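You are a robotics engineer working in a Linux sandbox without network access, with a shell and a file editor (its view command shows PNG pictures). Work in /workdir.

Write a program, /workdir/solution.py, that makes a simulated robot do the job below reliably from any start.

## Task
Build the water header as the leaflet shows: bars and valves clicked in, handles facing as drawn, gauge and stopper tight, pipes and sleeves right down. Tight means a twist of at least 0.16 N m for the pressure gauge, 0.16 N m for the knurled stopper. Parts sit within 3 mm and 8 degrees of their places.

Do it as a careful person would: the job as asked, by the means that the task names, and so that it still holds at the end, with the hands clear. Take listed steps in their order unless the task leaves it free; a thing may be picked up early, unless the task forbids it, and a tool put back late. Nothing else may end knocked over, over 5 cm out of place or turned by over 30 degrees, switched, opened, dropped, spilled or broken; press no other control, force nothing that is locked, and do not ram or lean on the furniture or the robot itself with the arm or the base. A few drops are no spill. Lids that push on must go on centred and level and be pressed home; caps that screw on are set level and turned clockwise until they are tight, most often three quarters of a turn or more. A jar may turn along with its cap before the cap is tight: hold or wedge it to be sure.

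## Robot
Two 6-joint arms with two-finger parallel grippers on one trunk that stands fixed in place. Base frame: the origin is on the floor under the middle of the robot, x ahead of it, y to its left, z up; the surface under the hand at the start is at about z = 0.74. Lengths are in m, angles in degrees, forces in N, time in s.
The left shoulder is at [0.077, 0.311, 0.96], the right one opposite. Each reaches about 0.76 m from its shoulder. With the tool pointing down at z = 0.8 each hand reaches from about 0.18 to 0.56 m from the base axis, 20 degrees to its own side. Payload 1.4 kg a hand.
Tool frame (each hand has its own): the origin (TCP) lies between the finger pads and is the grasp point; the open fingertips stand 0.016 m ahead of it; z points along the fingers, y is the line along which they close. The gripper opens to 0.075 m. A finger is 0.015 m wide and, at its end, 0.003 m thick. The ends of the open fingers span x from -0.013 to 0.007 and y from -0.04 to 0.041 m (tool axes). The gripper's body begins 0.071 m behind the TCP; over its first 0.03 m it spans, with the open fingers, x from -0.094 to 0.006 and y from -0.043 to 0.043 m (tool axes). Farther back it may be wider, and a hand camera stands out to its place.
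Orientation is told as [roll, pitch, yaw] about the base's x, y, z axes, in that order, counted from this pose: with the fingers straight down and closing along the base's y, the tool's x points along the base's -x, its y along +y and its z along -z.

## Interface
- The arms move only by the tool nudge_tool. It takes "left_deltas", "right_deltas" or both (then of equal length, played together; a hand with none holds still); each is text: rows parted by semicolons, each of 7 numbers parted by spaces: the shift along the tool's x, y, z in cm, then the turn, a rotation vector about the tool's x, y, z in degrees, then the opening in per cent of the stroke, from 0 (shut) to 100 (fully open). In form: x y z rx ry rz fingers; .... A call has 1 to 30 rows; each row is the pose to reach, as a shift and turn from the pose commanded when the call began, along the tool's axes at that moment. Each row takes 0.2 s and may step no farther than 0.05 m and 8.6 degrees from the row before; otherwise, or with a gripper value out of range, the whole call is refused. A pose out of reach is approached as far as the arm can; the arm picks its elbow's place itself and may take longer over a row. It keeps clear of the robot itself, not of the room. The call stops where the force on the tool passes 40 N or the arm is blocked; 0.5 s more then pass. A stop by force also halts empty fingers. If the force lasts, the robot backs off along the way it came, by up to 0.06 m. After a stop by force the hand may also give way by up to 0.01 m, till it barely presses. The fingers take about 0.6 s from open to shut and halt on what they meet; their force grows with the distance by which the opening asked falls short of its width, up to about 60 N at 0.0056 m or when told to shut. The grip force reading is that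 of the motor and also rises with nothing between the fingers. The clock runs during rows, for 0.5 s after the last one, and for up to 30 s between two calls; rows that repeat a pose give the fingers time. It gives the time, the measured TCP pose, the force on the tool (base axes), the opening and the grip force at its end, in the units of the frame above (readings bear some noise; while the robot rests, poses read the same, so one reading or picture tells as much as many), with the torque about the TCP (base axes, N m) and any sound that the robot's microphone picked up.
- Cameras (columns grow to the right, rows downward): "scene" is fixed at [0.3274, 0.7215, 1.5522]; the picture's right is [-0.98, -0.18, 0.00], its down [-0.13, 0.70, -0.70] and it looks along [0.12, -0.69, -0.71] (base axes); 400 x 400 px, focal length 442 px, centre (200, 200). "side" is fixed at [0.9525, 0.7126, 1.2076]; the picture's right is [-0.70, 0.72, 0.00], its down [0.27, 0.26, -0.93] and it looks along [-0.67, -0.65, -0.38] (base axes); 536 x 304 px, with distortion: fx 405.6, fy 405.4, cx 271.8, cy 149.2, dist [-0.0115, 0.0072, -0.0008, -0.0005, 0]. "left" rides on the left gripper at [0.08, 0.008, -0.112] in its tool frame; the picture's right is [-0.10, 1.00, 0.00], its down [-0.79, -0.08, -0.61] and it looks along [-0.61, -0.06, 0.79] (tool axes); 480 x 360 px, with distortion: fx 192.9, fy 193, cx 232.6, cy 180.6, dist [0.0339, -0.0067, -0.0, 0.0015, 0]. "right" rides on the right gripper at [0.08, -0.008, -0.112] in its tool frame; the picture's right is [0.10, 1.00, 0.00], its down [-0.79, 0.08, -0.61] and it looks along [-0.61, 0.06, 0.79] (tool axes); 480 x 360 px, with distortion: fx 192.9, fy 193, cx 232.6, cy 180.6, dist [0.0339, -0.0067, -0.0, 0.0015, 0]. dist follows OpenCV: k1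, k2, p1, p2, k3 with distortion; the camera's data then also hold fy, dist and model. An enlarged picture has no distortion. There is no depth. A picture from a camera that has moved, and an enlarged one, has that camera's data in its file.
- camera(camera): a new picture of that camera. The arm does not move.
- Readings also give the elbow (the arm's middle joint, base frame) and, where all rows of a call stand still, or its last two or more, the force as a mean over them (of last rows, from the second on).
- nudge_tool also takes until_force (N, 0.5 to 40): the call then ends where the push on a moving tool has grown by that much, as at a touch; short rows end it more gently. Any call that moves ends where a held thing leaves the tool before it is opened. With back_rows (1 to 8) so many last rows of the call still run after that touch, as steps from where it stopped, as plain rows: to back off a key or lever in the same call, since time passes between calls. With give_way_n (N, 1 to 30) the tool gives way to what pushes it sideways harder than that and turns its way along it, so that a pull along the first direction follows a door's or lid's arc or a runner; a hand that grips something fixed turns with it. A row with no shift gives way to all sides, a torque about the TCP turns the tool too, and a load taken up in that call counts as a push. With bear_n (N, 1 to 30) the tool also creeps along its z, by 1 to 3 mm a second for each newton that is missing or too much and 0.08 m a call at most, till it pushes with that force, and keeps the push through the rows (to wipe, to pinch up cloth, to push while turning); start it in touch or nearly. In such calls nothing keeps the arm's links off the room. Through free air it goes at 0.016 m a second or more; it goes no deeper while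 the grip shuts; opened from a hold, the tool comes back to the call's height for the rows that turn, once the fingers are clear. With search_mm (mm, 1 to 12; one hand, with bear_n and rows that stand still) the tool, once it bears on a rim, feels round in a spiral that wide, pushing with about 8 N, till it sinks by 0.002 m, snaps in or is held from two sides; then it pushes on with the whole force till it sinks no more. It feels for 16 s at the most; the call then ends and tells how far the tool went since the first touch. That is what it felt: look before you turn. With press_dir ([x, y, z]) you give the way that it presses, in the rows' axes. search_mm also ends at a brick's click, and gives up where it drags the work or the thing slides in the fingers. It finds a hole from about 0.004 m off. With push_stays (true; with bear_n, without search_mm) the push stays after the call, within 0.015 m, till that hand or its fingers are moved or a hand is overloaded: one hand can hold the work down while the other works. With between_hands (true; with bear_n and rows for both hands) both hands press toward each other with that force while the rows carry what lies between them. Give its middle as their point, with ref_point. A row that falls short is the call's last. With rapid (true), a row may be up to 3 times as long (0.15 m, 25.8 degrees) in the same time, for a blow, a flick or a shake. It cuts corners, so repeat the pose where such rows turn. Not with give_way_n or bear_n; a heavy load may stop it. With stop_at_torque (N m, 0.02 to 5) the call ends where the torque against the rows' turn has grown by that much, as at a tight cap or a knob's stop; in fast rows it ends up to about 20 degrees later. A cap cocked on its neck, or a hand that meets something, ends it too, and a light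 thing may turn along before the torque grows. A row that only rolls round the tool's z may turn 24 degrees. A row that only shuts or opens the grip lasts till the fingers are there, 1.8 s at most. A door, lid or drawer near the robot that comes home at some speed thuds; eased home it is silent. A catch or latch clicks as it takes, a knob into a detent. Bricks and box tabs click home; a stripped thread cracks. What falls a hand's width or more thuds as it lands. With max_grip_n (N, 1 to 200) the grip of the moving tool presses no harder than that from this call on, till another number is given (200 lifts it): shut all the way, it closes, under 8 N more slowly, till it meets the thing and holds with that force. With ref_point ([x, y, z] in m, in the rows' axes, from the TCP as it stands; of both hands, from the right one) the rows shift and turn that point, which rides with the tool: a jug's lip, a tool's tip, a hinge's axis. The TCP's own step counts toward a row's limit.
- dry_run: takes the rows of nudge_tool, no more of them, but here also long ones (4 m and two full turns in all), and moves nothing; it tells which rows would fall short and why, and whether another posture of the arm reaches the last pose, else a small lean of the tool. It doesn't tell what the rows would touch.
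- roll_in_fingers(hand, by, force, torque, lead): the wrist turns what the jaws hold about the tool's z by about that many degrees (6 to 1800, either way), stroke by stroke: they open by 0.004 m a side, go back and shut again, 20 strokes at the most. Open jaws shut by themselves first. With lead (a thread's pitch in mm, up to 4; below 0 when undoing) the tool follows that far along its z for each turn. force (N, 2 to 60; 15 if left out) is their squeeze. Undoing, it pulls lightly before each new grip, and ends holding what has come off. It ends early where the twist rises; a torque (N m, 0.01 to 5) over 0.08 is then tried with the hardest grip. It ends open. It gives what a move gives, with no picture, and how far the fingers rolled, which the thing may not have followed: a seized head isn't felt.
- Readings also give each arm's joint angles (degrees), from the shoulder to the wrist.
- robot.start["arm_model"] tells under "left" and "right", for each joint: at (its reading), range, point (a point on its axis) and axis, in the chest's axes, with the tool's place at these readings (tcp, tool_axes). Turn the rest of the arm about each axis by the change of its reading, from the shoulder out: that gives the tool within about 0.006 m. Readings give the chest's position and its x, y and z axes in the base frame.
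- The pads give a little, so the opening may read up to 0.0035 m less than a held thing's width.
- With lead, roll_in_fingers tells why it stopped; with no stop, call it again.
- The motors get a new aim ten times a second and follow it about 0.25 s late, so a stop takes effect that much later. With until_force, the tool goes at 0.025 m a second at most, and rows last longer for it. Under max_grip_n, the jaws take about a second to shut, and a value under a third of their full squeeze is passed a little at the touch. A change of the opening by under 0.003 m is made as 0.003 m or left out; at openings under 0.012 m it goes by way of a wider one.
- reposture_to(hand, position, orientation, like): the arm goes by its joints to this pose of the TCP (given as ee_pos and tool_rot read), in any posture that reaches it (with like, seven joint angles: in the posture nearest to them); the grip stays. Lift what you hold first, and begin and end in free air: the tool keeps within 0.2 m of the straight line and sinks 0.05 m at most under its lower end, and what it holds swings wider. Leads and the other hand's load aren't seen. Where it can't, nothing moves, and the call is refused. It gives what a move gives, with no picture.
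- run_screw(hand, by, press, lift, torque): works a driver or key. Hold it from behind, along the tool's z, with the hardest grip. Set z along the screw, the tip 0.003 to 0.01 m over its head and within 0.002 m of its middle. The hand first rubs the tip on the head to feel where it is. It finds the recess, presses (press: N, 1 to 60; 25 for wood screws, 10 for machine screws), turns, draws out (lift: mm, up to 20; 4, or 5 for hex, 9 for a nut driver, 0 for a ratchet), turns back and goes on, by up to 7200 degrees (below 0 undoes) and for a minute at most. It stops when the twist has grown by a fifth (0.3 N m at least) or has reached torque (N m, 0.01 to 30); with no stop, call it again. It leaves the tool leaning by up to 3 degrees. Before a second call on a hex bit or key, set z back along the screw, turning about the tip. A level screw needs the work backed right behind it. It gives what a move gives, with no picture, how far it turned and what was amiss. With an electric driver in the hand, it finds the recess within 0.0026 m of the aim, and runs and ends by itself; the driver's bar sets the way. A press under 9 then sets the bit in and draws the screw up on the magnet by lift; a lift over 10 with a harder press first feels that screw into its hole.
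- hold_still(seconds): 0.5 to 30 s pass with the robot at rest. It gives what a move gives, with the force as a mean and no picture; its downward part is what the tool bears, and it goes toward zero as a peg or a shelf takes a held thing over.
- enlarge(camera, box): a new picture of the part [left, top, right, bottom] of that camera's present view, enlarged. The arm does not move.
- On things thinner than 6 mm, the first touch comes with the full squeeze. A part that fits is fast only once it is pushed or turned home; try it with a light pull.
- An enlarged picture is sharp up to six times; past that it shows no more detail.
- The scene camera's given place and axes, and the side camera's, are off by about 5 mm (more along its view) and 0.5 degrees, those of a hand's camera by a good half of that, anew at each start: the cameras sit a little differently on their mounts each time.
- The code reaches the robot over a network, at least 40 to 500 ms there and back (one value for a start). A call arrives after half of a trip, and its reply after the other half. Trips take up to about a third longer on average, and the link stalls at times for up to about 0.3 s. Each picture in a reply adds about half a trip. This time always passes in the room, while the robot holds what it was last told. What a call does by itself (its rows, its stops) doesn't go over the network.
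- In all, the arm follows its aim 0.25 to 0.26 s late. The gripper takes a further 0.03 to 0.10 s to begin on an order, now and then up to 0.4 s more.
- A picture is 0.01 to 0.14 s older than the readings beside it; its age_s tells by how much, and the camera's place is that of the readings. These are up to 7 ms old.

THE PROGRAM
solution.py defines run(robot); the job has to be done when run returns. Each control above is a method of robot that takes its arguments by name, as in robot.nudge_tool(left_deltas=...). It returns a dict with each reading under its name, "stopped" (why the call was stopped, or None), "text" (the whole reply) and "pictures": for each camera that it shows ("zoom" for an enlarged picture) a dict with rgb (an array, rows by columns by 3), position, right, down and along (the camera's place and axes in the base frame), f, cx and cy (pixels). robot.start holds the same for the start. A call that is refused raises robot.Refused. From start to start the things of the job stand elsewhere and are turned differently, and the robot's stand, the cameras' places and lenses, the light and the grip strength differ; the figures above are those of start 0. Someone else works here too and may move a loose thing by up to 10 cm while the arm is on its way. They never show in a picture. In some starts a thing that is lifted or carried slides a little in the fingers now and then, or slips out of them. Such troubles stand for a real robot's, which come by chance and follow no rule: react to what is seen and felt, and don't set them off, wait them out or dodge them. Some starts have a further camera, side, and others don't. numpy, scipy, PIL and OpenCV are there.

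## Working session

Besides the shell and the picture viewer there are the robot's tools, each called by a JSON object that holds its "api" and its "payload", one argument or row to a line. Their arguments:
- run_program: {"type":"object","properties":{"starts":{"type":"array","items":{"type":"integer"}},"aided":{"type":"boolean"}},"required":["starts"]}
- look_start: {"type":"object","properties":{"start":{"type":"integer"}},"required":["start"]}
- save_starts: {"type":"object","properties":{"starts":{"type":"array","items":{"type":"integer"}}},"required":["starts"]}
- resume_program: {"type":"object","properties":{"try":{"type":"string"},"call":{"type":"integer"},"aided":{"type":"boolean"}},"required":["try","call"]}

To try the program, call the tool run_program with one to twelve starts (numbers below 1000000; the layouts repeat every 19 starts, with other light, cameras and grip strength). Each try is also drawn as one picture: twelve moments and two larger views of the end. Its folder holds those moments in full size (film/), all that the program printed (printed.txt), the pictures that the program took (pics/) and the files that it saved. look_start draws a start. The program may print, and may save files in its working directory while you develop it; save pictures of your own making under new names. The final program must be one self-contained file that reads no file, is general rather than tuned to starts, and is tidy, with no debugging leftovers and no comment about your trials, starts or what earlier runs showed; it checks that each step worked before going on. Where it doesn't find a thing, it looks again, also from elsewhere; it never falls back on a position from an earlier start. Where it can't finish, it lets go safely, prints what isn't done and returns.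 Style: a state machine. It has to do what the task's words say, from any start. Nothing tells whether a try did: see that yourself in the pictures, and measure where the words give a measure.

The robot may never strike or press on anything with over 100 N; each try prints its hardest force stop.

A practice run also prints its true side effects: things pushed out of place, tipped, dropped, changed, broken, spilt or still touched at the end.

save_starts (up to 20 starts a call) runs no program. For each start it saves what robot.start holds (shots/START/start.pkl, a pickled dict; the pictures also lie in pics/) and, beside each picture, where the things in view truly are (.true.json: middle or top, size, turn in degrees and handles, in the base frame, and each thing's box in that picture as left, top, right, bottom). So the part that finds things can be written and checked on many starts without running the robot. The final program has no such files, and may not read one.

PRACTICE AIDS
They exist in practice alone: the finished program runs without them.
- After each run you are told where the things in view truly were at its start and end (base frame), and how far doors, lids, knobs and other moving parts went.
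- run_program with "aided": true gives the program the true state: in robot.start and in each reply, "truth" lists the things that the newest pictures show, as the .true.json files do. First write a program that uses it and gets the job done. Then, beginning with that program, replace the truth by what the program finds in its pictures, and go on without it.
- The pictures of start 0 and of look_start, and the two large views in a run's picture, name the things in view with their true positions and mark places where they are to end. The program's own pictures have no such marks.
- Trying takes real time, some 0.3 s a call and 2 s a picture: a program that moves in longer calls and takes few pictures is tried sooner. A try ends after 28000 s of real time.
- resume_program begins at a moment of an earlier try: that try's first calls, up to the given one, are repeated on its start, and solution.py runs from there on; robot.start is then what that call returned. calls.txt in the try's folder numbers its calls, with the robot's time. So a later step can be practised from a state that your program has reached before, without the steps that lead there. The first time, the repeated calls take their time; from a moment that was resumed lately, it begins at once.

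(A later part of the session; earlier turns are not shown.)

```bash
cd /workdir && ls && wc -l src/*.py && cat src/00_head.py src/10_solids.py
```

```text
L
T
build.py
data
debug.py
dev.py
ed.py
exp
pics
runs
shots
solution.py
src
start0
tmp
  121 src/00_head.py
  255 src/10_solids.py
   78 src/15_shapes.py
  301 src/20_arm.py
   39 src/25_colours.py
  304 src/30_vision.py
  207 src/35_finder.py
   93 src/40_plan.py
  183 src/45_cell.py
  133 src/50_chart.py
 1714 total
"""Builds the water header of the leaflet with two arms and their hand cameras.

Every thing on the bench has a simple solid model. The models are fitted to the
edges in the pictures, which tells where the parts, the board and the hands
truly are. A state machine then takes the parts through the leaflet's steps.
"""
from contextlib import contextmanager
from copy import copy
from functools import cached_property
from itertools import combinations

import numpy as np
import cv2
from scipy.spatial import ConvexHull
from scipy.spatial.transform import Rotation

MM = 0.001
DEG = np.pi / 180
HANDS = ("left", "right")
X, Y, Z = np.eye(3)
BENCH_Z = 0.74
RNG = np.random.default_rng(0)


# ---------------------------------------------------------------- poses

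def norm(v):
    return np.sqrt((np.asarray(v) ** 2).sum(-1))


def unit(v):
    return np.asarray(v) / np.maximum(norm(v), 1e-12)[..., None]


def turn(vector):
    """Rotation matrices of rotation vectors."""
    angle = norm(vector)[..., None, None]
    skew = np.cross(np.eye(3), unit(vector)[..., None, :])
    return np.eye(3) + np.sin(angle) * skew + (1 - np.cos(angle)) * skew @ skew


def turn_vector(matrix):
    return Rotation.from_matrix(matrix.reshape(-1, 3, 3)).as_rotvec().reshape(matrix.shape[:-1])


def transposed(matrix):
    return np.swapaxes(matrix, -1, -2)


def turn_onto(a, b):
    """The shortest rotation that takes direction a to direction b."""
    axis = np.cross(a, b)
    return turn(unit(axis) * np.arctan2(norm(axis), (a * b).sum(-1))[..., None])


def angle_between(a, b):
    return np.arctan2(norm(np.cross(a, b)), (a * b).sum(-1))


def wrap(angle):
    return (angle + np.pi) % (2 * np.pi) - np.pi


def pose(place=(0, 0, 0), axes=np.eye(3)):
    place, axes = np.asarray(place, float), np.asarray(axes)
    out = np.zeros(np.broadcast_shapes(place.shape[:-1], axes.shape[:-2]) + (4, 4))
    out[..., :3, :3], out[..., :3, 3], out[..., 3, 3] = axes, place, 1
    return out


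def inverse(frame):
    return np.linalg.inv(frame)


def carry(frame, points):
    """Points given in a frame, told in that frame's parent."""
    points = np.asarray(points, float)
    if points.ndim == 1:
        return frame[..., :3, :3] @ points + frame[..., :3, 3]
    return points @ transposed(frame[..., :3, :3]) + frame[..., None, :3, 3]


def shifted(frame, shift):
    return pose(shift) @ frame


def twist_about(twist, centre):
    """The motion that turns by twist[3:] about a centre and shifts by twist[:3]."""
    axes = turn(twist[..., 3:])
    return pose(centre + twist[..., :3] - (axes @ centre[..., None])[..., 0], axes)


def turned(frame, vector, centre):
    vector = np.asarray(vector, float)
    return twist_about(np.concatenate([0 * vector, vector], -1), centre) @ frame


def difference(new, old):
    """Shift and turn from one pose to another, in base axes."""
    return np.concatenate([(new - old)[..., :3, 3], turn_vector(new[..., :3, :3] @ transposed(old[..., :3, :3]))], -1)


def blend(a, b, share):
    step = difference(b, a) * np.asarray(share)[..., None]
    return pose(a[:3, 3] + step[..., :3], turn(step[..., 3:]) @ a[:3, :3])


def twist_pose(twist):
    return pose(twist[..., :3], turn(twist[..., 3:]))


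def doubt(across, up, lean, spin):
    """Covariance of a pose from its spreads in mm and degrees."""
    return np.diag(np.r_[np.array([across, across, up]) * MM, np.array([lean, lean, spin]) * DEG] ** 2)


def turned_doubt(cov, axes):
    both = np.kron(np.eye(2), axes)
    return both @ cov @ both.T


# ---------------------------------------------------------------- solids

BENCH, WOOD, BRASS, COPPER, RED, BLUE, DARK, PALE, STEEL, PAPER, SHADE, ANY = range(12)


class Solid:
    """A convex block of up to eight faces, or a cylinder along its own z."""

    def __init__(self, material, frame, half, radius=0.0, bore=0.0, corners=None, crisp=1.0):
        self.material, self.frame, self.half = material, frame, half
        self.radius, self.bore, self.crisp = radius, bore, crisp
        self.planes = np.tile([0, 0, 1, -9.0], (8, 1))
        if corners is None:
            self.planes[:2] = [[0, 0, 1, -half[2]], [0, 0, -1, -half[2]]]
            self.reach = np.hypot(radius, half[2])
            self.edges = self.rims()
            corners = np.vstack([radius * circle(12) + half[2] * end for end in (Z, -Z)])
        else:
            self.hull = ConvexHull(corners)
            first = np.unique(self.hull.equations.round(4) + 0.0, axis=0, return_index=True)[1]
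            self.planes[:len(first)] = self.hull.equations[first]
            self.reach = norm(corners).max()
            self.edges = self.creases()
        self.corners = carry(frame, corners)

    def rims(self):
        """Rows of point, direction and the two faces' normals, one for each mm of edge."""
        rows = []
        for radius in filter(None, (self.radius, self.bore)):
            out = circle(int(2 * np.pi * radius / MM))
            for end in (Z, -Z):
                cap = np.broadcast_to(end, out.shape)
                wall = out if radius == self.radius else cap
                rows.append(np.c_[radius * out + self.half[2] * end, np.cross(Z, out), cap, wall])
        return np.vstack(rows)

    def creases(self):
        hull, rows = self.hull, [np.zeros((0, 12))]
        for face, others in enumerate(hull.neighbors):
            for other in others[others > face] if self.crisp else ():
                one, two = hull.equations[[face, other], :3]
                a, b = hull.points[np.intersect1d(hull.simplices[face], hull.simplices[other])]
                count = int(norm(b - a) / MM)
                if one @ two < 0.99 and count > 2:
                    points = np.linspace(a, b, count + 1)[1:-1]
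                    rows.append(np.c_[points, np.tile(np.r_[unit(b - a), one, two], (count - 1, 1))])
        return np.vstack(rows)

    def skin(self, step):
        """Points spread over the surface, in the shape's frame."""
        if self.radius:
            ring = circle(max(6, int(2 * np.pi * self.radius / step))) * self.radius
            levels = np.linspace(-1, 1, 2 + int(2 * self.half[2] / step)) * self.half[2]
            points = [ring + z * Z for z in levels] + [ring[::2] / 2 + z * Z for z in levels[[0, -1]]]
        else:
            points = [self.hull.points]
            for a, b, c in self.hull.points[self.hull.simplices]:
                n = 1 + int(1.3 * max(norm(b - a), norm(c - a), norm(c - b)) / step)
                i, j = np.triu_indices(n + 1)
                points.append(a + np.outer(i / n, b - a) + np.outer(1 - j / n, c - a))
        points = np.vstack(points)
        return carry(self.frame, points[np.unique((1.3 * points / step).round(), axis=0, return_index=True)[1]])


def circle(count):
    angles = np.arange(count) * 2 * np.pi / count
    return np.c_[np.cos(angles), np.sin(angles), 0 * angles]


def block(material, corners, crisp=1.0):
    """The convex hull of corners given in mm."""
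    corners = np.array(corners, float) * MM
    low, high = corners.min(0), corners.max(0)
    middle = (low + high) / 2
    return Solid(material, pose(middle), (high - low) / 2, corners=corners - middle, crisp=crisp)


def box(material, xs, ys, zs, crisp=1.0):
    return block(material, [(x, y, z) for x in xs for y in ys for z in zs], crisp)


def nut(material, flats, zs, y=0.0, spin=0.0, crisp=1.0):
    ring = circle(6) @ turn(spin * DEG * Z).T * flats / np.sqrt(3)
    return block(material, np.vstack([ring + [0, y, z] for z in zs]), crisp)


def rod(material, radius, span, axis=Z, at=(0, 0, 0), bore=0.0, crisp=1.0):
    frame = pose((np.array(at) + axis * np.mean(span)) * MM, turn_onto(Z, axis))
    half = np.array([radius, radius, abs(span[1] - span[0]) / 2]) * MM
    return Solid(material, frame, half, radius * MM, bore * MM, crisp=crisp)


class Shape:
    """Solids joined rigidly."""

    FIELDS = ("material", "frame", "half", "radius", "bore", "crisp", "planes", "reach")

    def __init__(self, solids):
        self.solids = solids
        for name in self.FIELDS:
            setattr(self, name, np.array([getattr(s, name) for s in solids]))
        centres = self.frame[:, :3, 3]
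        spans = (abs(self.frame[:, :3, :3]) @ self.half[..., None])[..., 0]
        self.low, self.high = (centres - spans).min(0), (centres + spans).max(0)
        self.middle, self.size = (self.low + self.high) / 2, norm(self.high - self.low) / 2
        self.centroid = np.average(centres, 0, self.half.prod(1))
        self.round = bool(self.radius.all())
        self.reversible = self.round and len(solids) == 1
        self.flat = (self.high - self.low)[0] > 0.06
        self.skins = {}

    def skin(self, step):
        if step not in self.skins:
            self.skins[step] = np.vstack([s.skin(step) for s in self.solids])
        return self.skins[step]

    @cached_property
    def swatches(self):
        """Points on the surface with their normals, materials and signs; rare materials get more than their share."""
        scene, ways, rows = Scene([Body("", self, pose())]), unit(RNG.normal(size=(24, 3))), []
        for way in np.vstack([ways, -ways]):
            eye = self.middle + way
            rays = unit(RNG.uniform(self.low, self.high, (150, 3)) - eye)
            depth, solid, material, normal = scene.cast(eye, rays)
            rows.append(np.c_[eye + depth[:, None] * rays, normal, material, 1 + 0 * depth][solid >= 0])
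        rows = np.vstack(rows)
        if self.flat:
            rows = np.vstack([self.margin(), rows[np.isin(rows[:, 6], (RED, BLUE))]])
        chosen = [RNG.permutation(np.nonzero(rows[:, 6] == m)[0]) for m in np.unique(rows[:, 6])]
        counts = np.sqrt([len(c) for c in chosen])
        total = 260 if self.flat else 130
        rows = rows[np.concatenate([c[:int(1 + total * n / counts.sum())] for c, n in zip(chosen, counts)])]
        return rows[:, :3], rows[:, 3:6], rows[:, 6].astype(int), rows[:, 7].astype(np.int8)

    def margin(self):
        """Swatches just inside the upper face of the first solid, and with the other sign just outside it."""
        solid, ring = self.solids[0], circle(600)[:, :2]
        plane = solid.hull.equations[solid.hull.equations[:, 2].argmax()]
        corners = solid.corners[abs(solid.hull.points @ plane[:3] + plane[3]) < 1e-6]
        _, spans, axes = np.linalg.svd(corners - corners.mean(0))
        signs = np.resize([1, -1], len(ring))
        halves = spans[:2] / 2 - (signs * RNG.uniform(3 * MM, 20 * MM, len(ring)))[:, None]
        points = corners.mean(0) + ring / abs(ring).max(1)[:, None] * halves @ axes[:2]
        return np.c_[points, np.tile(np.r_[plane[:3], solid.material], (len(ring), 1)), signs]

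    @cached_property
    def postures(self):
        """Turns in which the shape may be found, leaving aside a turn about the vertical."""
        if self.high[1] > 0.05:
            return turn(np.outer(np.arange(4) * np.pi / 2, Y))
        lying = turn(np.pi / 2 * Y) @ turn(np.outer(np.arange(8) * np.pi / 4, Z))
        return np.concatenate([lying, [np.eye(3)] * 7, [turn(np.pi * Y)]])

    @cached_property
    def hull(self):
        points = self.skin(max(4 * MM, self.size / 12))
        return points[ConvexHull(points).vertices]


class Body:
    """A shape at a pose; cov tells how well that pose is known (None: exactly)."""

    def __init__(self, name, shape, frame, cov=None, holder=None):
        self.name, self.shape, self.frame, self.cov, self.holder = name, shape, frame, cov, holder
        self.support, self.seen = 0.0, 0.0

    @property
    def middle(self):
        return carry(self.frame, self.shape.middle)

    def corners(self):
        """For each solid, points whose hull it is."""
        return [carry(self.frame, solid.corners) for solid in self.shape.solids]

    def put(self, frame):
        """Gives the body a new pose; its covariance turns with it."""
        if self.cov is not None:
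            self.cov = turned_doubt(self.cov, frame[:3, :3] @ self.frame[:3, :3].T)
        self.frame = frame


class Scene:
    """The solids of several bodies in the base frame, for rays and distances."""

    def __init__(self, bodies):
        self.bodies = bodies
        for name in Shape.FIELDS:
            setattr(self, name, np.concatenate([getattr(b.shape, name) for b in bodies]))
        self.solids = [s for b in bodies for s in b.shape.solids]
        self.owner = np.concatenate([[i] * len(b.shape.solids) for i, b in enumerate(bodies)])
        self.frame = np.array([b.frame for b in bodies])[self.owner] @ self.frame
        self.axes, self.centre = self.frame[:, :3, :3], self.frame[:, :3, 3]

    def cast(self, eye, rays):
        """Depth, solid, material and normal of what unit rays from one eye meet first."""
        towards = self.centre - eye
        slack = (towards ** 2).sum(1) - self.reach ** 2
        ray, solid = np.nonzero(rays @ towards.T > np.where(slack > 0, np.sqrt(abs(slack)), -9))
        start = np.einsum("mi,mij->mj", -towards, self.axes)
        height = (np.einsum("mki,mi->mk", self.planes[..., :3], start) + self.planes[..., 3])[solid]
        start, way = start[solid], np.einsum("ni,nij->nj", rays[ray], self.axes[solid])
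        normals = self.planes[solid, :, :3]
        rate = np.einsum("nki,ni->nk", normals, way) + 1e-12
        times = -height / rate
        entries = np.where(rate < 0, times, -9)
        enter, leave = entries.max(1), np.where(rate > 0, times, 9).min(1)
        normal = normals[np.arange(len(ray)), entries.argmax(1)]
        radius = np.where(self.radius[solid] > 0, self.radius[solid], 99)
        a = (way[:, :2] ** 2).sum(1) + 1e-12
        b = (way[:, :2] * start[:, :2]).sum(1)
        square = b * b - a * ((start[:, :2] ** 2).sum(1) - radius ** 2)
        root = np.sqrt(abs(square))
        on_wall = (-b - root) / a > enter
        enter = np.where(on_wall, (-b - root) / a, enter)
        met = (square > 0) & (enter > 0) & (enter < np.minimum(leave, (root - b) / a))
        inside = norm((start + enter[:, None] * way)[:, :2]) < self.bore[solid]
        enter = np.where(inside, (np.sqrt(abs(square - a * (radius ** 2 - self.bore[solid] ** 2))) - b) / a, enter)
        outward = unit((start + enter[:, None] * way) * [1, 1, 0])
        normal = np.where(on_wall[:, None], outward, np.where(inside[:, None], -outward, normal))
        hits = np.nonzero(met & (enter < leave))[0]
        hits = hits[np.argsort(-enter[hits])]
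        out = np.full(len(rays), 9.0), np.full(len(rays), -1), np.full(len(rays), ANY), np.zeros_like(rays)
        normal = np.einsum("nij,nj->ni", self.axes[solid[hits]], normal[hits])
        for target, value in zip(out, (enter[hits], solid[hits], self.material[solid[hits]], normal)):
            target[ray[hits]] = value
        return out

    def distance(self, points, limit=0.03):
        """How far each point is from the nearest solid, up to a limit."""
        flat = points.reshape(-1, 3).astype(np.float32)
        out = np.full(len(flat), limit, np.float32)
        spans = (abs(self.axes) @ self.half[..., None])[..., 0] + limit
        lows, highs = self.centre - spans, self.centre + spans
        near = (lows < flat.max(0)).all(1) & (highs > flat.min(0)).all(1)
        columns = np.ascontiguousarray(flat.T)
        for owner in np.unique(self.owner[near]):
            group = np.nonzero(near & (self.owner == owner))[0]
            close = inside_box(columns, lows[group].min(0), highs[group].max(0))
            nearby = columns[:, close]
            for i in group if len(close) else ():
                chosen = close[inside_box(nearby, lows[i], highs[i])]
                if len(chosen):
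                    local = self.axes[i].T @ (flat[chosen] - self.centre[i]).T
                    gap = (self.planes[i, :, :3] @ local + self.planes[i, :, 3:]).max(0)
                    if self.radius[i]:
                        gap = np.maximum(gap, np.hypot(local[0], local[1]) - self.radius[i])
                    out[chosen] = np.minimum(out[chosen], gap)
        return out.reshape(points.shape[:-1])


def inside_box(columns, low, high):
    low, high = low.astype(np.float32)[:, None], high.astype(np.float32)[:, None]
    return np.nonzero(((columns > low) & (columns < high)).all(0))[0]
```

```bash
cd /workdir && cat src/15_shapes.py src/20_arm.py
```

```text
# ---------------------------------------------------------------- the things of the job (mm)

BAR_HALF = {BLUE: 110, RED: 85}
BAR_ROW = {BLUE: -40.5, RED: 51.3}
BAR_SEAT = {BLUE: 22, RED: 42}
HOLE_DEPTH = 12 * MM


def board_shape():
    solids = [box(WOOD, (-95, 95), (-149.8, 149.8), (0, 11.7))]
    solids += [rod(STEEL, 4, (11.7, 13), at=(x, y, 0), crisp=0.5) for x in (-83, 83) for y in (-138, 138)]
    for colour, half in BAR_HALF.items():
        x, seat = BAR_ROW[colour], BAR_SEAT[colour]
        for side, wall in ((1, 4), (-1, 18.2)):
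            ys = (side * (half - 17), side * (half + 5))
            solids.append(box(colour, (x - 18.6, x + 18.6), ys, (11.7, seat)))
            solids += [box(colour, (x + s * 15, x + s * 18.2), ys, (seat, seat + 18.5)) for s in (-1, 1)]
            solids.append(box(colour, (x - 15, x + 15), (side * (half + 1), ys[1]), (seat, seat + wall)))
    return Shape(solids)


def port_places(colour):
    return np.arange(BAR_HALF[colour] - 25, 50 - BAR_HALF[colour], -50)


def bar_shape(colour):
    half = BAR_HALF[colour]
    return Shape([box(BRASS, (-13.3, 13.3), (0.7 - half, half - 0.7), (-13.3, 13.6)),
                  rod(BRASS, 9, (half - 0.7, half + 9.3), Y), rod(colour, 11.4, (half + 9.3, half + 24.4), Y),
                  box(colour, (-13.6, 13.6), (-24.5, 24.5), (-8.5, 8.5), 0.5),
                  nut(STEEL, 18.6, (13.6, 28), 25 - half)]
                 + [rod(BRASS, 11.6, (13.6, 28), at=(0, y, 0), bore=8) for y in port_places(colour)])


def valve_shape(colour):
    return Shape([rod(COPPER, 7, (0, 13)), nut(BRASS, 21.3, (13, 20)),
                  rod(BRASS, 11.8, (20, 42), crisp=0.6), rod(BRASS, 11.4, (42, 47.8)),
                  rod(BRASS, 5.6, (47.8, 66)), rod(BRASS, 4.5, (66, 67.4), crisp=0.5),
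                  rod(STEEL, 3, (-19, -10), X, (0, 0, 31.7), crisp=0.5),
                  box(colour, (-23.1, -18.5), (-14.2, 14.2), (26.7, 36.7))])


BOARD = board_shape()
BARS = {colour: bar_shape(colour) for colour in (RED, BLUE)}
VALVES = {colour: valve_shape(colour) for colour in (RED, BLUE)}
PIPES = {colour: Shape([rod(colour, 7.8, (0, 80), bore=5.7)]) for colour in (RED, BLUE)}
SLEEVE = Shape([rod(COPPER, 9.3, (0, 15.8), bore=8.2)])
STOPPER = Shape([rod(BRASS, 6, (0, 15)), rod(BRASS, 13.7, (15, 30))])
GAUGE = Shape([rod(BRASS, 6.5, (0, 12)), rod(BRASS, 8, (12, 20), crisp=0.3), rod(DARK, 23.3, (20, 41.7)),
               rod(PALE, 21.3, (41.7, 41.9))])
PARTS_TRAY = Shape([box(WOOD, (-100, 110), (-125, 125), (0, 15.7))]
                   + [rod(SHADE, 7.5, (15.7, 15.8), at=(0, y, 0)) for y in range(-100, 101, 50)]
                   + [rod(SHADE, 6.5, (15.7, 15.8), at=(75, y, 0)) for y in (-50, 50)])
PIPE_TRAY = Shape([box(WOOD, (-105, 105), (-125, 125), (0, 15.7))])
FULL_PIPE_TRAY = Shape(PIPE_TRAY.solids + [rod(RED if y < 0 else BLUE, 7.8, (15.7, 95.7), at=(75, y, 0))
                                           for y in range(-100, 101, 50)])
LEAFLET = Shape([block(PAPER, [(x, y, z) for x, z in ((2, 5), (152, 264), (152, 5)) for y in (-210, 210)])])
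BENCH_TOP = Shape([box(BENCH, (0, 1100), (-700, 800), (-40, 0), 0)])
RACK = Shape([box(BLUE, (-70, 450), (-900, -580), (-200, 700), 0)])
BENCH_SPAN = np.array([[-0.33, -0.58], [0.36, 0.58]])


def finger_shape(side):
    """One finger, with its pad in the plane y = 0 of the tool frame."""
    levels = ((15.7, 5.4, -6.5, 0, 2.8), (-8, 4.7, -25.8, 0.3, 7.4), (-39, 6.3, -57.4, 3.3, 18.4),
              (-54, 6.5, -94, 3.3, 23), (-68, 6.5, -94, 3.3, 23))
    return Shape([block(DARK, [(x, side * y, z) for z, front, back, inner, outer in levels[i:i + 2]
                               for x in (front, back) for y in (inner, outer)], float(i < 2)) for i in range(4)])


FINGERS = {side: finger_shape(side) for side in (-1, 1)}
PALM = Shape([box(DARK, (-94, 7), (-43, 43), (-86, -58), 0), rod(DARK, 31, (-195, -86), at=(-44, 0, 0), crisp=0)])
CAMERA_BOX = Shape([box(DARK, (-15, 98), (-20, 20), (-137, -119), 0)])
WRIST_MOTOR = Shape([rod(DARK, 34, (-98, 0), X, crisp=0), box(DARK, (-70, 35), (-35, 35), (-105, -25), 0)])
LINKS = [Shape([rod(PALE, 42, (-30, length + 30), crisp=0)]) for length in (264, 252)]
TRUNK = Shape([box(DARK, (-150, 150), (-420, 420), (780, 905), 0), rod(DARK, 45, (900, 1600), crisp=0)])


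# ---------------------------------------------------------------- arms

SHOULDER = {"left": np.array([0.06, 0.3, 0.96]), "right": np.array([0.06, -0.3, 0.96])}
LENGTHS, OUTSET, BEND = np.array([0.264, 0.25224, 0.074]), 0.02, np.arctan2(0.06, 0.245)
WRIST_TO_TCP = np.array([0.044, 0, 0.1663])
LOWEST, HIGHEST = np.array([[-148, -88, 22, -88, -88, -118], [148, 118, 175, 88, 88, 118]]) * DEG
DRAG = np.array([0.42, 1.4, 0.8, 0.9, 0.78, 0.72]) * DEG
STICKING = np.array([0.45, 2.5, 1.6, 1.35, 1.0, 1.0]) * DEG
TAP_GAIN = np.array([1.0, 1.0, 0.8, 1.4, 2.3, 2.3])
TAP_SCATTER = np.array([0.12, 0.2, 0.4, 0.14, 0.09, 0.12]) * DEG
STIFFNESS = np.array([80.0, 80, 80, 10, 10, 10])
DOWN = np.diag([-1.0, 1, -1])
STROKE = 0.075
CAMERA = {"left": pose([0.08, 0.0078, -0.1115], turn([-0.49637, -0.54774, 1.60173])),
          "right": pose([0.08, -0.0078, -0.1106], turn([-0.53366, -0.48375, 1.41556]))}


def link_slopes(q):
    return np.cumsum(q[..., 1:4], -1) - [0, BEND, 0]


def link_frames(hand, q):
    """Frames of the upper arm, the forearm, the wrist and the tool for joint angles q."""
    swing, slopes = turn(q[..., :1] * Z), link_slopes(q)
    upper, fore, wrist = (swing @ turn(slopes[..., i, None] * Y) for i in range(3))
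    shoulder = SHOULDER[hand] + OUTSET * swing[..., 0]
    elbow = shoulder + LENGTHS[0] * upper[..., 2]
    centre = elbow + LENGTHS[1] * fore[..., 2] + LENGTHS[2] * wrist[..., 2]
    tool = wrist @ turn(q[..., 4:5] * X) @ turn(q[..., 5:] * Z)
    return pose(shoulder, upper), pose(elbow, fore), pose(centre, wrist), pose(centre + tool @ WRIST_TO_TCP, tool)


def tool_frame(hand, q):
    return link_frames(hand, q)[3]


def joint_angles(hand, frames):
    """Joint angles for tool frames; a frame out of reach gets a straight elbow, which is past its limit."""
    axes = frames[..., :3, :3]
    centre = frames[..., :3, 3] - axes @ WRIST_TO_TCP - SHOULDER[hand]
    swing = np.arctan2(centre[..., 1], centre[..., 0])
    axes = turn(-swing[..., None] * Z) @ axes
    pitch = np.arctan2(axes[..., 0, 2], axes[..., 2, 2]) % (2 * np.pi)
    out = norm(centre[..., :2]) - OUTSET - LENGTHS[2] * np.sin(pitch)
    up = centre[..., 2] - LENGTHS[2] * np.cos(pitch)
    upper, fore = LENGTHS[:2]
    elbow = np.arccos(np.clip((out ** 2 + up ** 2 - upper ** 2 - fore ** 2) / (2 * upper * fore), -1, 1))
    lift = np.arctan2(out, up) - np.arctan2(fore * np.sin(elbow), upper + fore * np.cos(elbow))
    return np.stack([swing, lift, elbow + BEND, pitch - lift - elbow - BEND,
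                     np.arcsin(np.clip(-axes[..., 1, 2], -1, 1)), np.arctan2(axes[..., 1, 0], axes[..., 1, 1])], -1)


def slack(q):
    """How far the joints are from their nearest limit."""
    return np.minimum(q - LOWEST, HIGHEST - q).min(-1)


def leaning(place, azimuth, tilt):
    """A tool frame whose fingers lean from straight down by tilt, towards an azimuth."""
    return pose(place, turn(np.multiply.outer(azimuth, Z)) @ turn(np.multiply.outer(-tilt, Y)) @ DOWN)


class Calibration:
    """A Kalman filter for how the true hand differs from the motors' readings.

    Its state: a twist of the arm's base; the joints' offsets, slopes and play; the links' sag;
    a twist at the tool, and a second one there that fades as the arm moves on.
    """

    SPREAD = np.r_[np.array([11, 11, 2]) * MM, np.array([0.3, 0.3, 1]) * DEG, [2 * DEG] * 6, [0.5 * DEG] * 9, [0.03 * DEG] * 6,
                   [1.5 * MM] * 3, [0.3 * DEG] * 3, [1.4 * MM] * 3, [0.3 * DEG] * 3]
    MIDDLE = np.array([0, 30, 80, 30, 0, 0]) * DEG

    def __init__(self, hand):
        self.hand, self.state, self.cov = hand, 0 * self.SPREAD, np.diag(self.SPREAD ** 2)
        self.state[21], self.flank = 0.07 * DEG, np.zeros(6)
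        tips = self.slope(self.MIDDLE + [0, 0, 0, 40 * DEG, 0, 0], np.zeros(3))[:3]
        self.cov -= self.cov @ tips.T @ np.linalg.solve(tips @ self.cov @ tips.T + (7 * MM) ** 2 * np.eye(3), tips @ self.cov)

    def errors(self, q, state):
        out = state[..., 6:12] + state[..., 12:18] * (q - self.MIDDLE) - state[..., 21:27] * self.flank
        out[..., 1:4] += state[..., 18:21] * (np.sin(link_slopes(q)) - 0.5)
        return out

    def ends(self, state):
        return twist_about(state[..., :6], SHOULDER[self.hand]), twist_pose(state[..., 27:33] + state[..., 33:])

    def frame(self, q, state=None):
        state = self.state if state is None else state
        base, tool = self.ends(state)
        return base @ tool_frame(self.hand, q + self.errors(q, state)) @ tool

    def joints(self, frames):
        """The readings at which the hand truly is at these frames."""
        base, tool = self.ends(self.state)
        true = joint_angles(self.hand, inverse(base) @ frames @ inverse(tool))
        q = true - self.errors(true - self.state[6:12], self.state)
        q[..., 2] = np.where(true[..., 2] < BEND + 6 * DEG, 0, q[..., 2])
        return q

    def slope(self, q, point=PALM.middle):
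        """How the hand's turn and a point on it change with the state."""
        moved = self.frame(q, self.state + 1e-5 * np.eye(len(self.state)))
        out = difference(moved, self.frame(q)).T / 1e-5
        out[:3] += np.cross(out[3:].T, self.frame(q)[:3, :3] @ point).T
        return out

    def doubt(self, q):
        slope = self.slope(q)
        return slope @ self.cov @ slope.T

    def advance(self, step):
        """Follows a step of the joints."""
        self.flank = np.clip(self.flank + step / (0.08 * DEG), -1, 1)
        keep = np.r_[np.ones(33), [np.exp(-abs(step).max() / (25 * DEG))] * 6]
        self.state = self.state * keep
        self.cov = self.cov * np.outer(keep, keep) + np.diag((1 - keep ** 2) * self.SPREAD ** 2)

    def loosen(self, share):
        self.cov[33:, 33:] += np.diag((share * self.SPREAD[33:]) ** 2)

    def learn(self, q, twist, cov):
        """Takes in a fit that moved the palm by a twist and left this covariance."""
        before = self.doubt(q)
        gain = self.cov @ self.slope(q).T @ np.linalg.inv(before)
        self.state = self.state + gain @ twist
        self.cov = self.cov - 0.97 * gain @ (before - cov) @ gain.T


def probe_points():
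    """Rows of point and radius that stand for the palm, and for the links in their own frames."""
    palm = PALM.solids[0].skin(11 * MM)
    motor = [(-0.044, 0, z, 0.036) for z in (-0.105, -0.135, -0.165)]
    bracket = [(x, 0, -0.122, 0.014) for x in (0, 0.02, 0.04, 0.06)] + [(0.085, 0, -0.123, 0.024)]
    links = [[(0, 0, z, 0.045) for z in np.linspace(0.1, 0.26, 3)], [(0, 0, z, 0.045) for z in np.linspace(0, 0.25, 6)],
             [(-0.04, 0, 0, 0.04), (-0.07, 0, 0, 0.04), (-0.04, 0, -0.05, 0.04)]]
    return [np.array(rows) for rows in links] + [np.vstack([np.c_[palm, [4 * MM] * len(palm)], motor, bracket])]


def finger_points():
    tip, rest = (np.vstack([s.skin(step * MM) for s in solids])
                 for solids, step in ((FINGERS[1].solids[:1], 5), (FINGERS[1].solids[1:], 10)))
    points = np.vstack([tip, rest])
    return np.c_[points, np.clip(-0.05 * points[:, 2], 0, 3 * MM)]


PROBES, FINGER_PROBES = probe_points(), finger_points()


class Arm:
    """One arm: its readings, the pose last commanded, and where its hand truly is."""

    def __init__(self, hand, reply):
        self.hand, self.model, self.camera, self.tint = hand, Calibration(hand), CAMERA[hand], np.zeros(3)
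        self.palm = Body("palm", PALM, pose(), doubt(1, 1, 1, 1))
        self.fingers = [Body("finger", FINGERS[side], pose(), holder=self.palm) for side in (-1, 1)]
        self.limbs = [Body("limb", shape, pose()) for shape in LINKS + [WRIST_MOTOR, CAMERA_BOX]]
        self.held, self.grasp, self.weight, self.q = None, None, 0.0, None
        self.lag, self.sticking, self.way = np.array([-DRAG, DRAG]), np.array([STICKING] * 2), np.zeros(6)
        self.read(reply)
        self.sent, self.astray, self.opening = self.reading, True, self.width

    @property
    def frame(self):
        return self.palm.frame

    @property
    def bodies(self):
        return [self.palm] + self.fingers + self.limbs

    def read(self, reply):
        """Takes the joint angles that agree best with the rounded readings of the joints and of the tool."""
        angles, place, euler, self.width, self.force = (
            np.array(reply[self.hand + "_" + name])
            for name in ("joint angles", "ee_pos", "tool_rot", "gripper_width", "ft_force"))
        side = -1 if self.hand == "left" else 1
        q = (np.delete(angles, 2) - [0, 0, 0, 0, 90, 0]) * [side, 1, 1, 1, side, side] * DEG
        told = pose(place, Rotation.from_euler("xyz", euler, degrees=True).as_matrix() @ DOWN)
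        frame, weights = tool_frame(self.hand, q), np.array([9, 9, 9, 1, 1, 1])
        slope = difference(tool_frame(self.hand, q + 1e-5 * np.eye(6)), frame) / 1e-5 * weights
        self.take(q + np.linalg.solve(slope @ slope.T + np.eye(6), slope @ (difference(told, frame) * weights)))

    def take(self, q):
        if self.q is not None:
            self.model.advance(q - self.q)
        self.reading, self.q = tool_frame(self.hand, q), q
        self.arrange(self.model.frame(q))

    def arrange(self, frame):
        """Puts the hand at a frame, with all that rides on it."""
        self.palm.frame = frame
        gap = self.width + (2 * MM if self.held else 0)
        for side, finger in zip((-1, 1), self.fingers):
            finger.frame = frame @ pose(side * gap / 2 * Y)
        for limb, place in zip(self.limbs, link_frames(self.hand, joint_angles(self.hand, frame))):
            limb.frame = place
        if self.held:
            self.held.put(frame @ inverse(self.grasp))

    def hold(self, part):
        self.held, part.holder, self.grasp = part, self.palm, inverse(part.frame) @ self.frame

    def let_go(self):
        if self.held:
            self.held.holder = None
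        self.held = None

    def probes(self, frames, opening, load=None):
        """Points and radii that stand for the arm at these tool frames, with a load given in tool axes."""
        fingers = [np.c_[(FINGER_PROBES[:, :3] + opening / 2 * Y) * [1, side, 1], FINGER_PROBES[:, 3]] for side in (-1, 1)]
        hand = np.vstack([PROBES[3]] + fingers + ([] if load is None else [np.c_[load, 0 * load[:, 0]]]))
        groups = zip(link_frames(self.hand, joint_angles(self.hand, frames))[:3] + (frames,), PROBES[:3] + [hand])
        points, radii = zip(*((carry(frame, rows[:, :3]), rows[:, 3]) for frame, rows in groups))
        return np.concatenate(points, -2), np.concatenate(radii)

    def load(self):
        return carry(inverse(self.grasp), self.held.shape.skin(8 * MM)) if self.held else None

    def levers(self, q, point):
        """How far a point, given in tool axes, moves for each joint's turn."""
        q = q[..., None, :]
        return (carry(self.model.frame(q + 1e-5 * np.eye(6)), point) - carry(self.model.frame(q), point)) / 1e-5

    def strain(self, q, force, point):
        """How far the soft joints' aims must lie beyond them for the hand to push with a force at a point."""
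        return self.levers(q, point) @ force / STIFFNESS

    def droop(self, q):
        """The strain that bears the load's weight."""
        if not self.held:
            return 0 * q
        return self.strain(q, self.weight * Z, carry(inverse(self.grasp), self.held.shape.centroid))

    def aims(self, path):
        """Joint aims that make the dragging joints follow a path of readings."""
        way, out, last = np.zeros(6), [], self.q
        for q in path:
            moving = abs(q - last) > 0.06 * DEG
            way, last = np.where(moving, np.sign(q - last), way), np.where(moving, q, last)
            out.append(q + self.lag.mean(0) + way * (self.lag[1] - self.lag[0]) / 2)
        self.way = way
        return np.array(out) + self.droop(path)

    def learn_lag(self, aim, start):
        """After a free move: keeps how far each joint that moved has stayed behind its aim."""
        lag = aim - self.q - self.droop(self.q)
        for joint in np.nonzero((self.q - start) * self.way > 0.25 * DEG)[0]:
            way, drag = self.way[joint], DRAG[joint]
            side = int(way > 0)
            seen = np.clip(lag[joint], (way - 0.8) * drag, (way + 0.8) * drag)
            self.lag[side, joint] += 0.4 * (seen - self.lag[side, joint])

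    def rest(self):
        """The aims that leave each joint midway between the two ends of its friction."""
        return self.q + self.lag.mean(0) + self.droop(self.q)

    def miss(self, spot, target, sinking):
        """How far a frame that rides on the tool is off a target, and what each joint does about it.

        With sinking, both hold for the moment when the shoulder alone has lowered it to the target's level.
        """
        q = self.q.copy()
        for _ in range(3 if sinking else 1):
            frame = self.model.frame(q) @ spot
            slope = difference(self.model.frame(q + 1e-5 * np.eye(6)) @ spot, frame) / 1e-5
            error = difference(target, frame)
            q[1] += error[2] / slope[1, 2]
        if sinking:
            slope = slope - np.outer(slope[:, 2] / slope[1, 2], slope[1])
        return error, slope, q[1] - self.q[1]

    def correction(self, error, slope, joints):
        """The steps of those few joints that best undo an error, given how roughly each one steps."""
        best, least = None, np.inf
        for count in range(1, len(joints) + 1):
            for chosen in map(list, combinations(joints, count)):
                some = slope[chosen]
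                step = np.linalg.solve(some @ some.T + 1e-5 * np.eye(count), some @ error)
                cost = norm(error - step @ some) ** 2 + 0.12 * ((TAP_SCATTER[chosen] * norm(some)) ** 2).sum()
                if cost < least:
                    best, least = step @ np.eye(6)[chosen], cost
        return best / max(1, abs(best).max() / (1.3 * DEG))

    def rows(self, poses):
        """The text of rows for commanded poses."""
        steps = inverse(self.sent) @ poses
        numbers = np.c_[100 * steps[:, :3, 3], turn_vector(steps[:, :3, :3]) / DEG,
                        np.full(len(steps), np.clip(100 * self.opening / STROKE, 0, 100))]
        return ";".join(" ".join("%.3f" % n for n in row) for row in numbers)

    def paced(self, poses):
        """The same poses, with more put between wherever a step is too long for a row."""
        out, last = [], self.sent
        for frame in poses:
            step = difference(frame, last)
            count = int(max(norm(step[:3]) / 0.048, norm(step[3:]) / (8.2 * DEG))) + 1
            out.extend(blend(last, frame, np.arange(1, count + 1) / count))
            last = frame
        return np.array(out)
```

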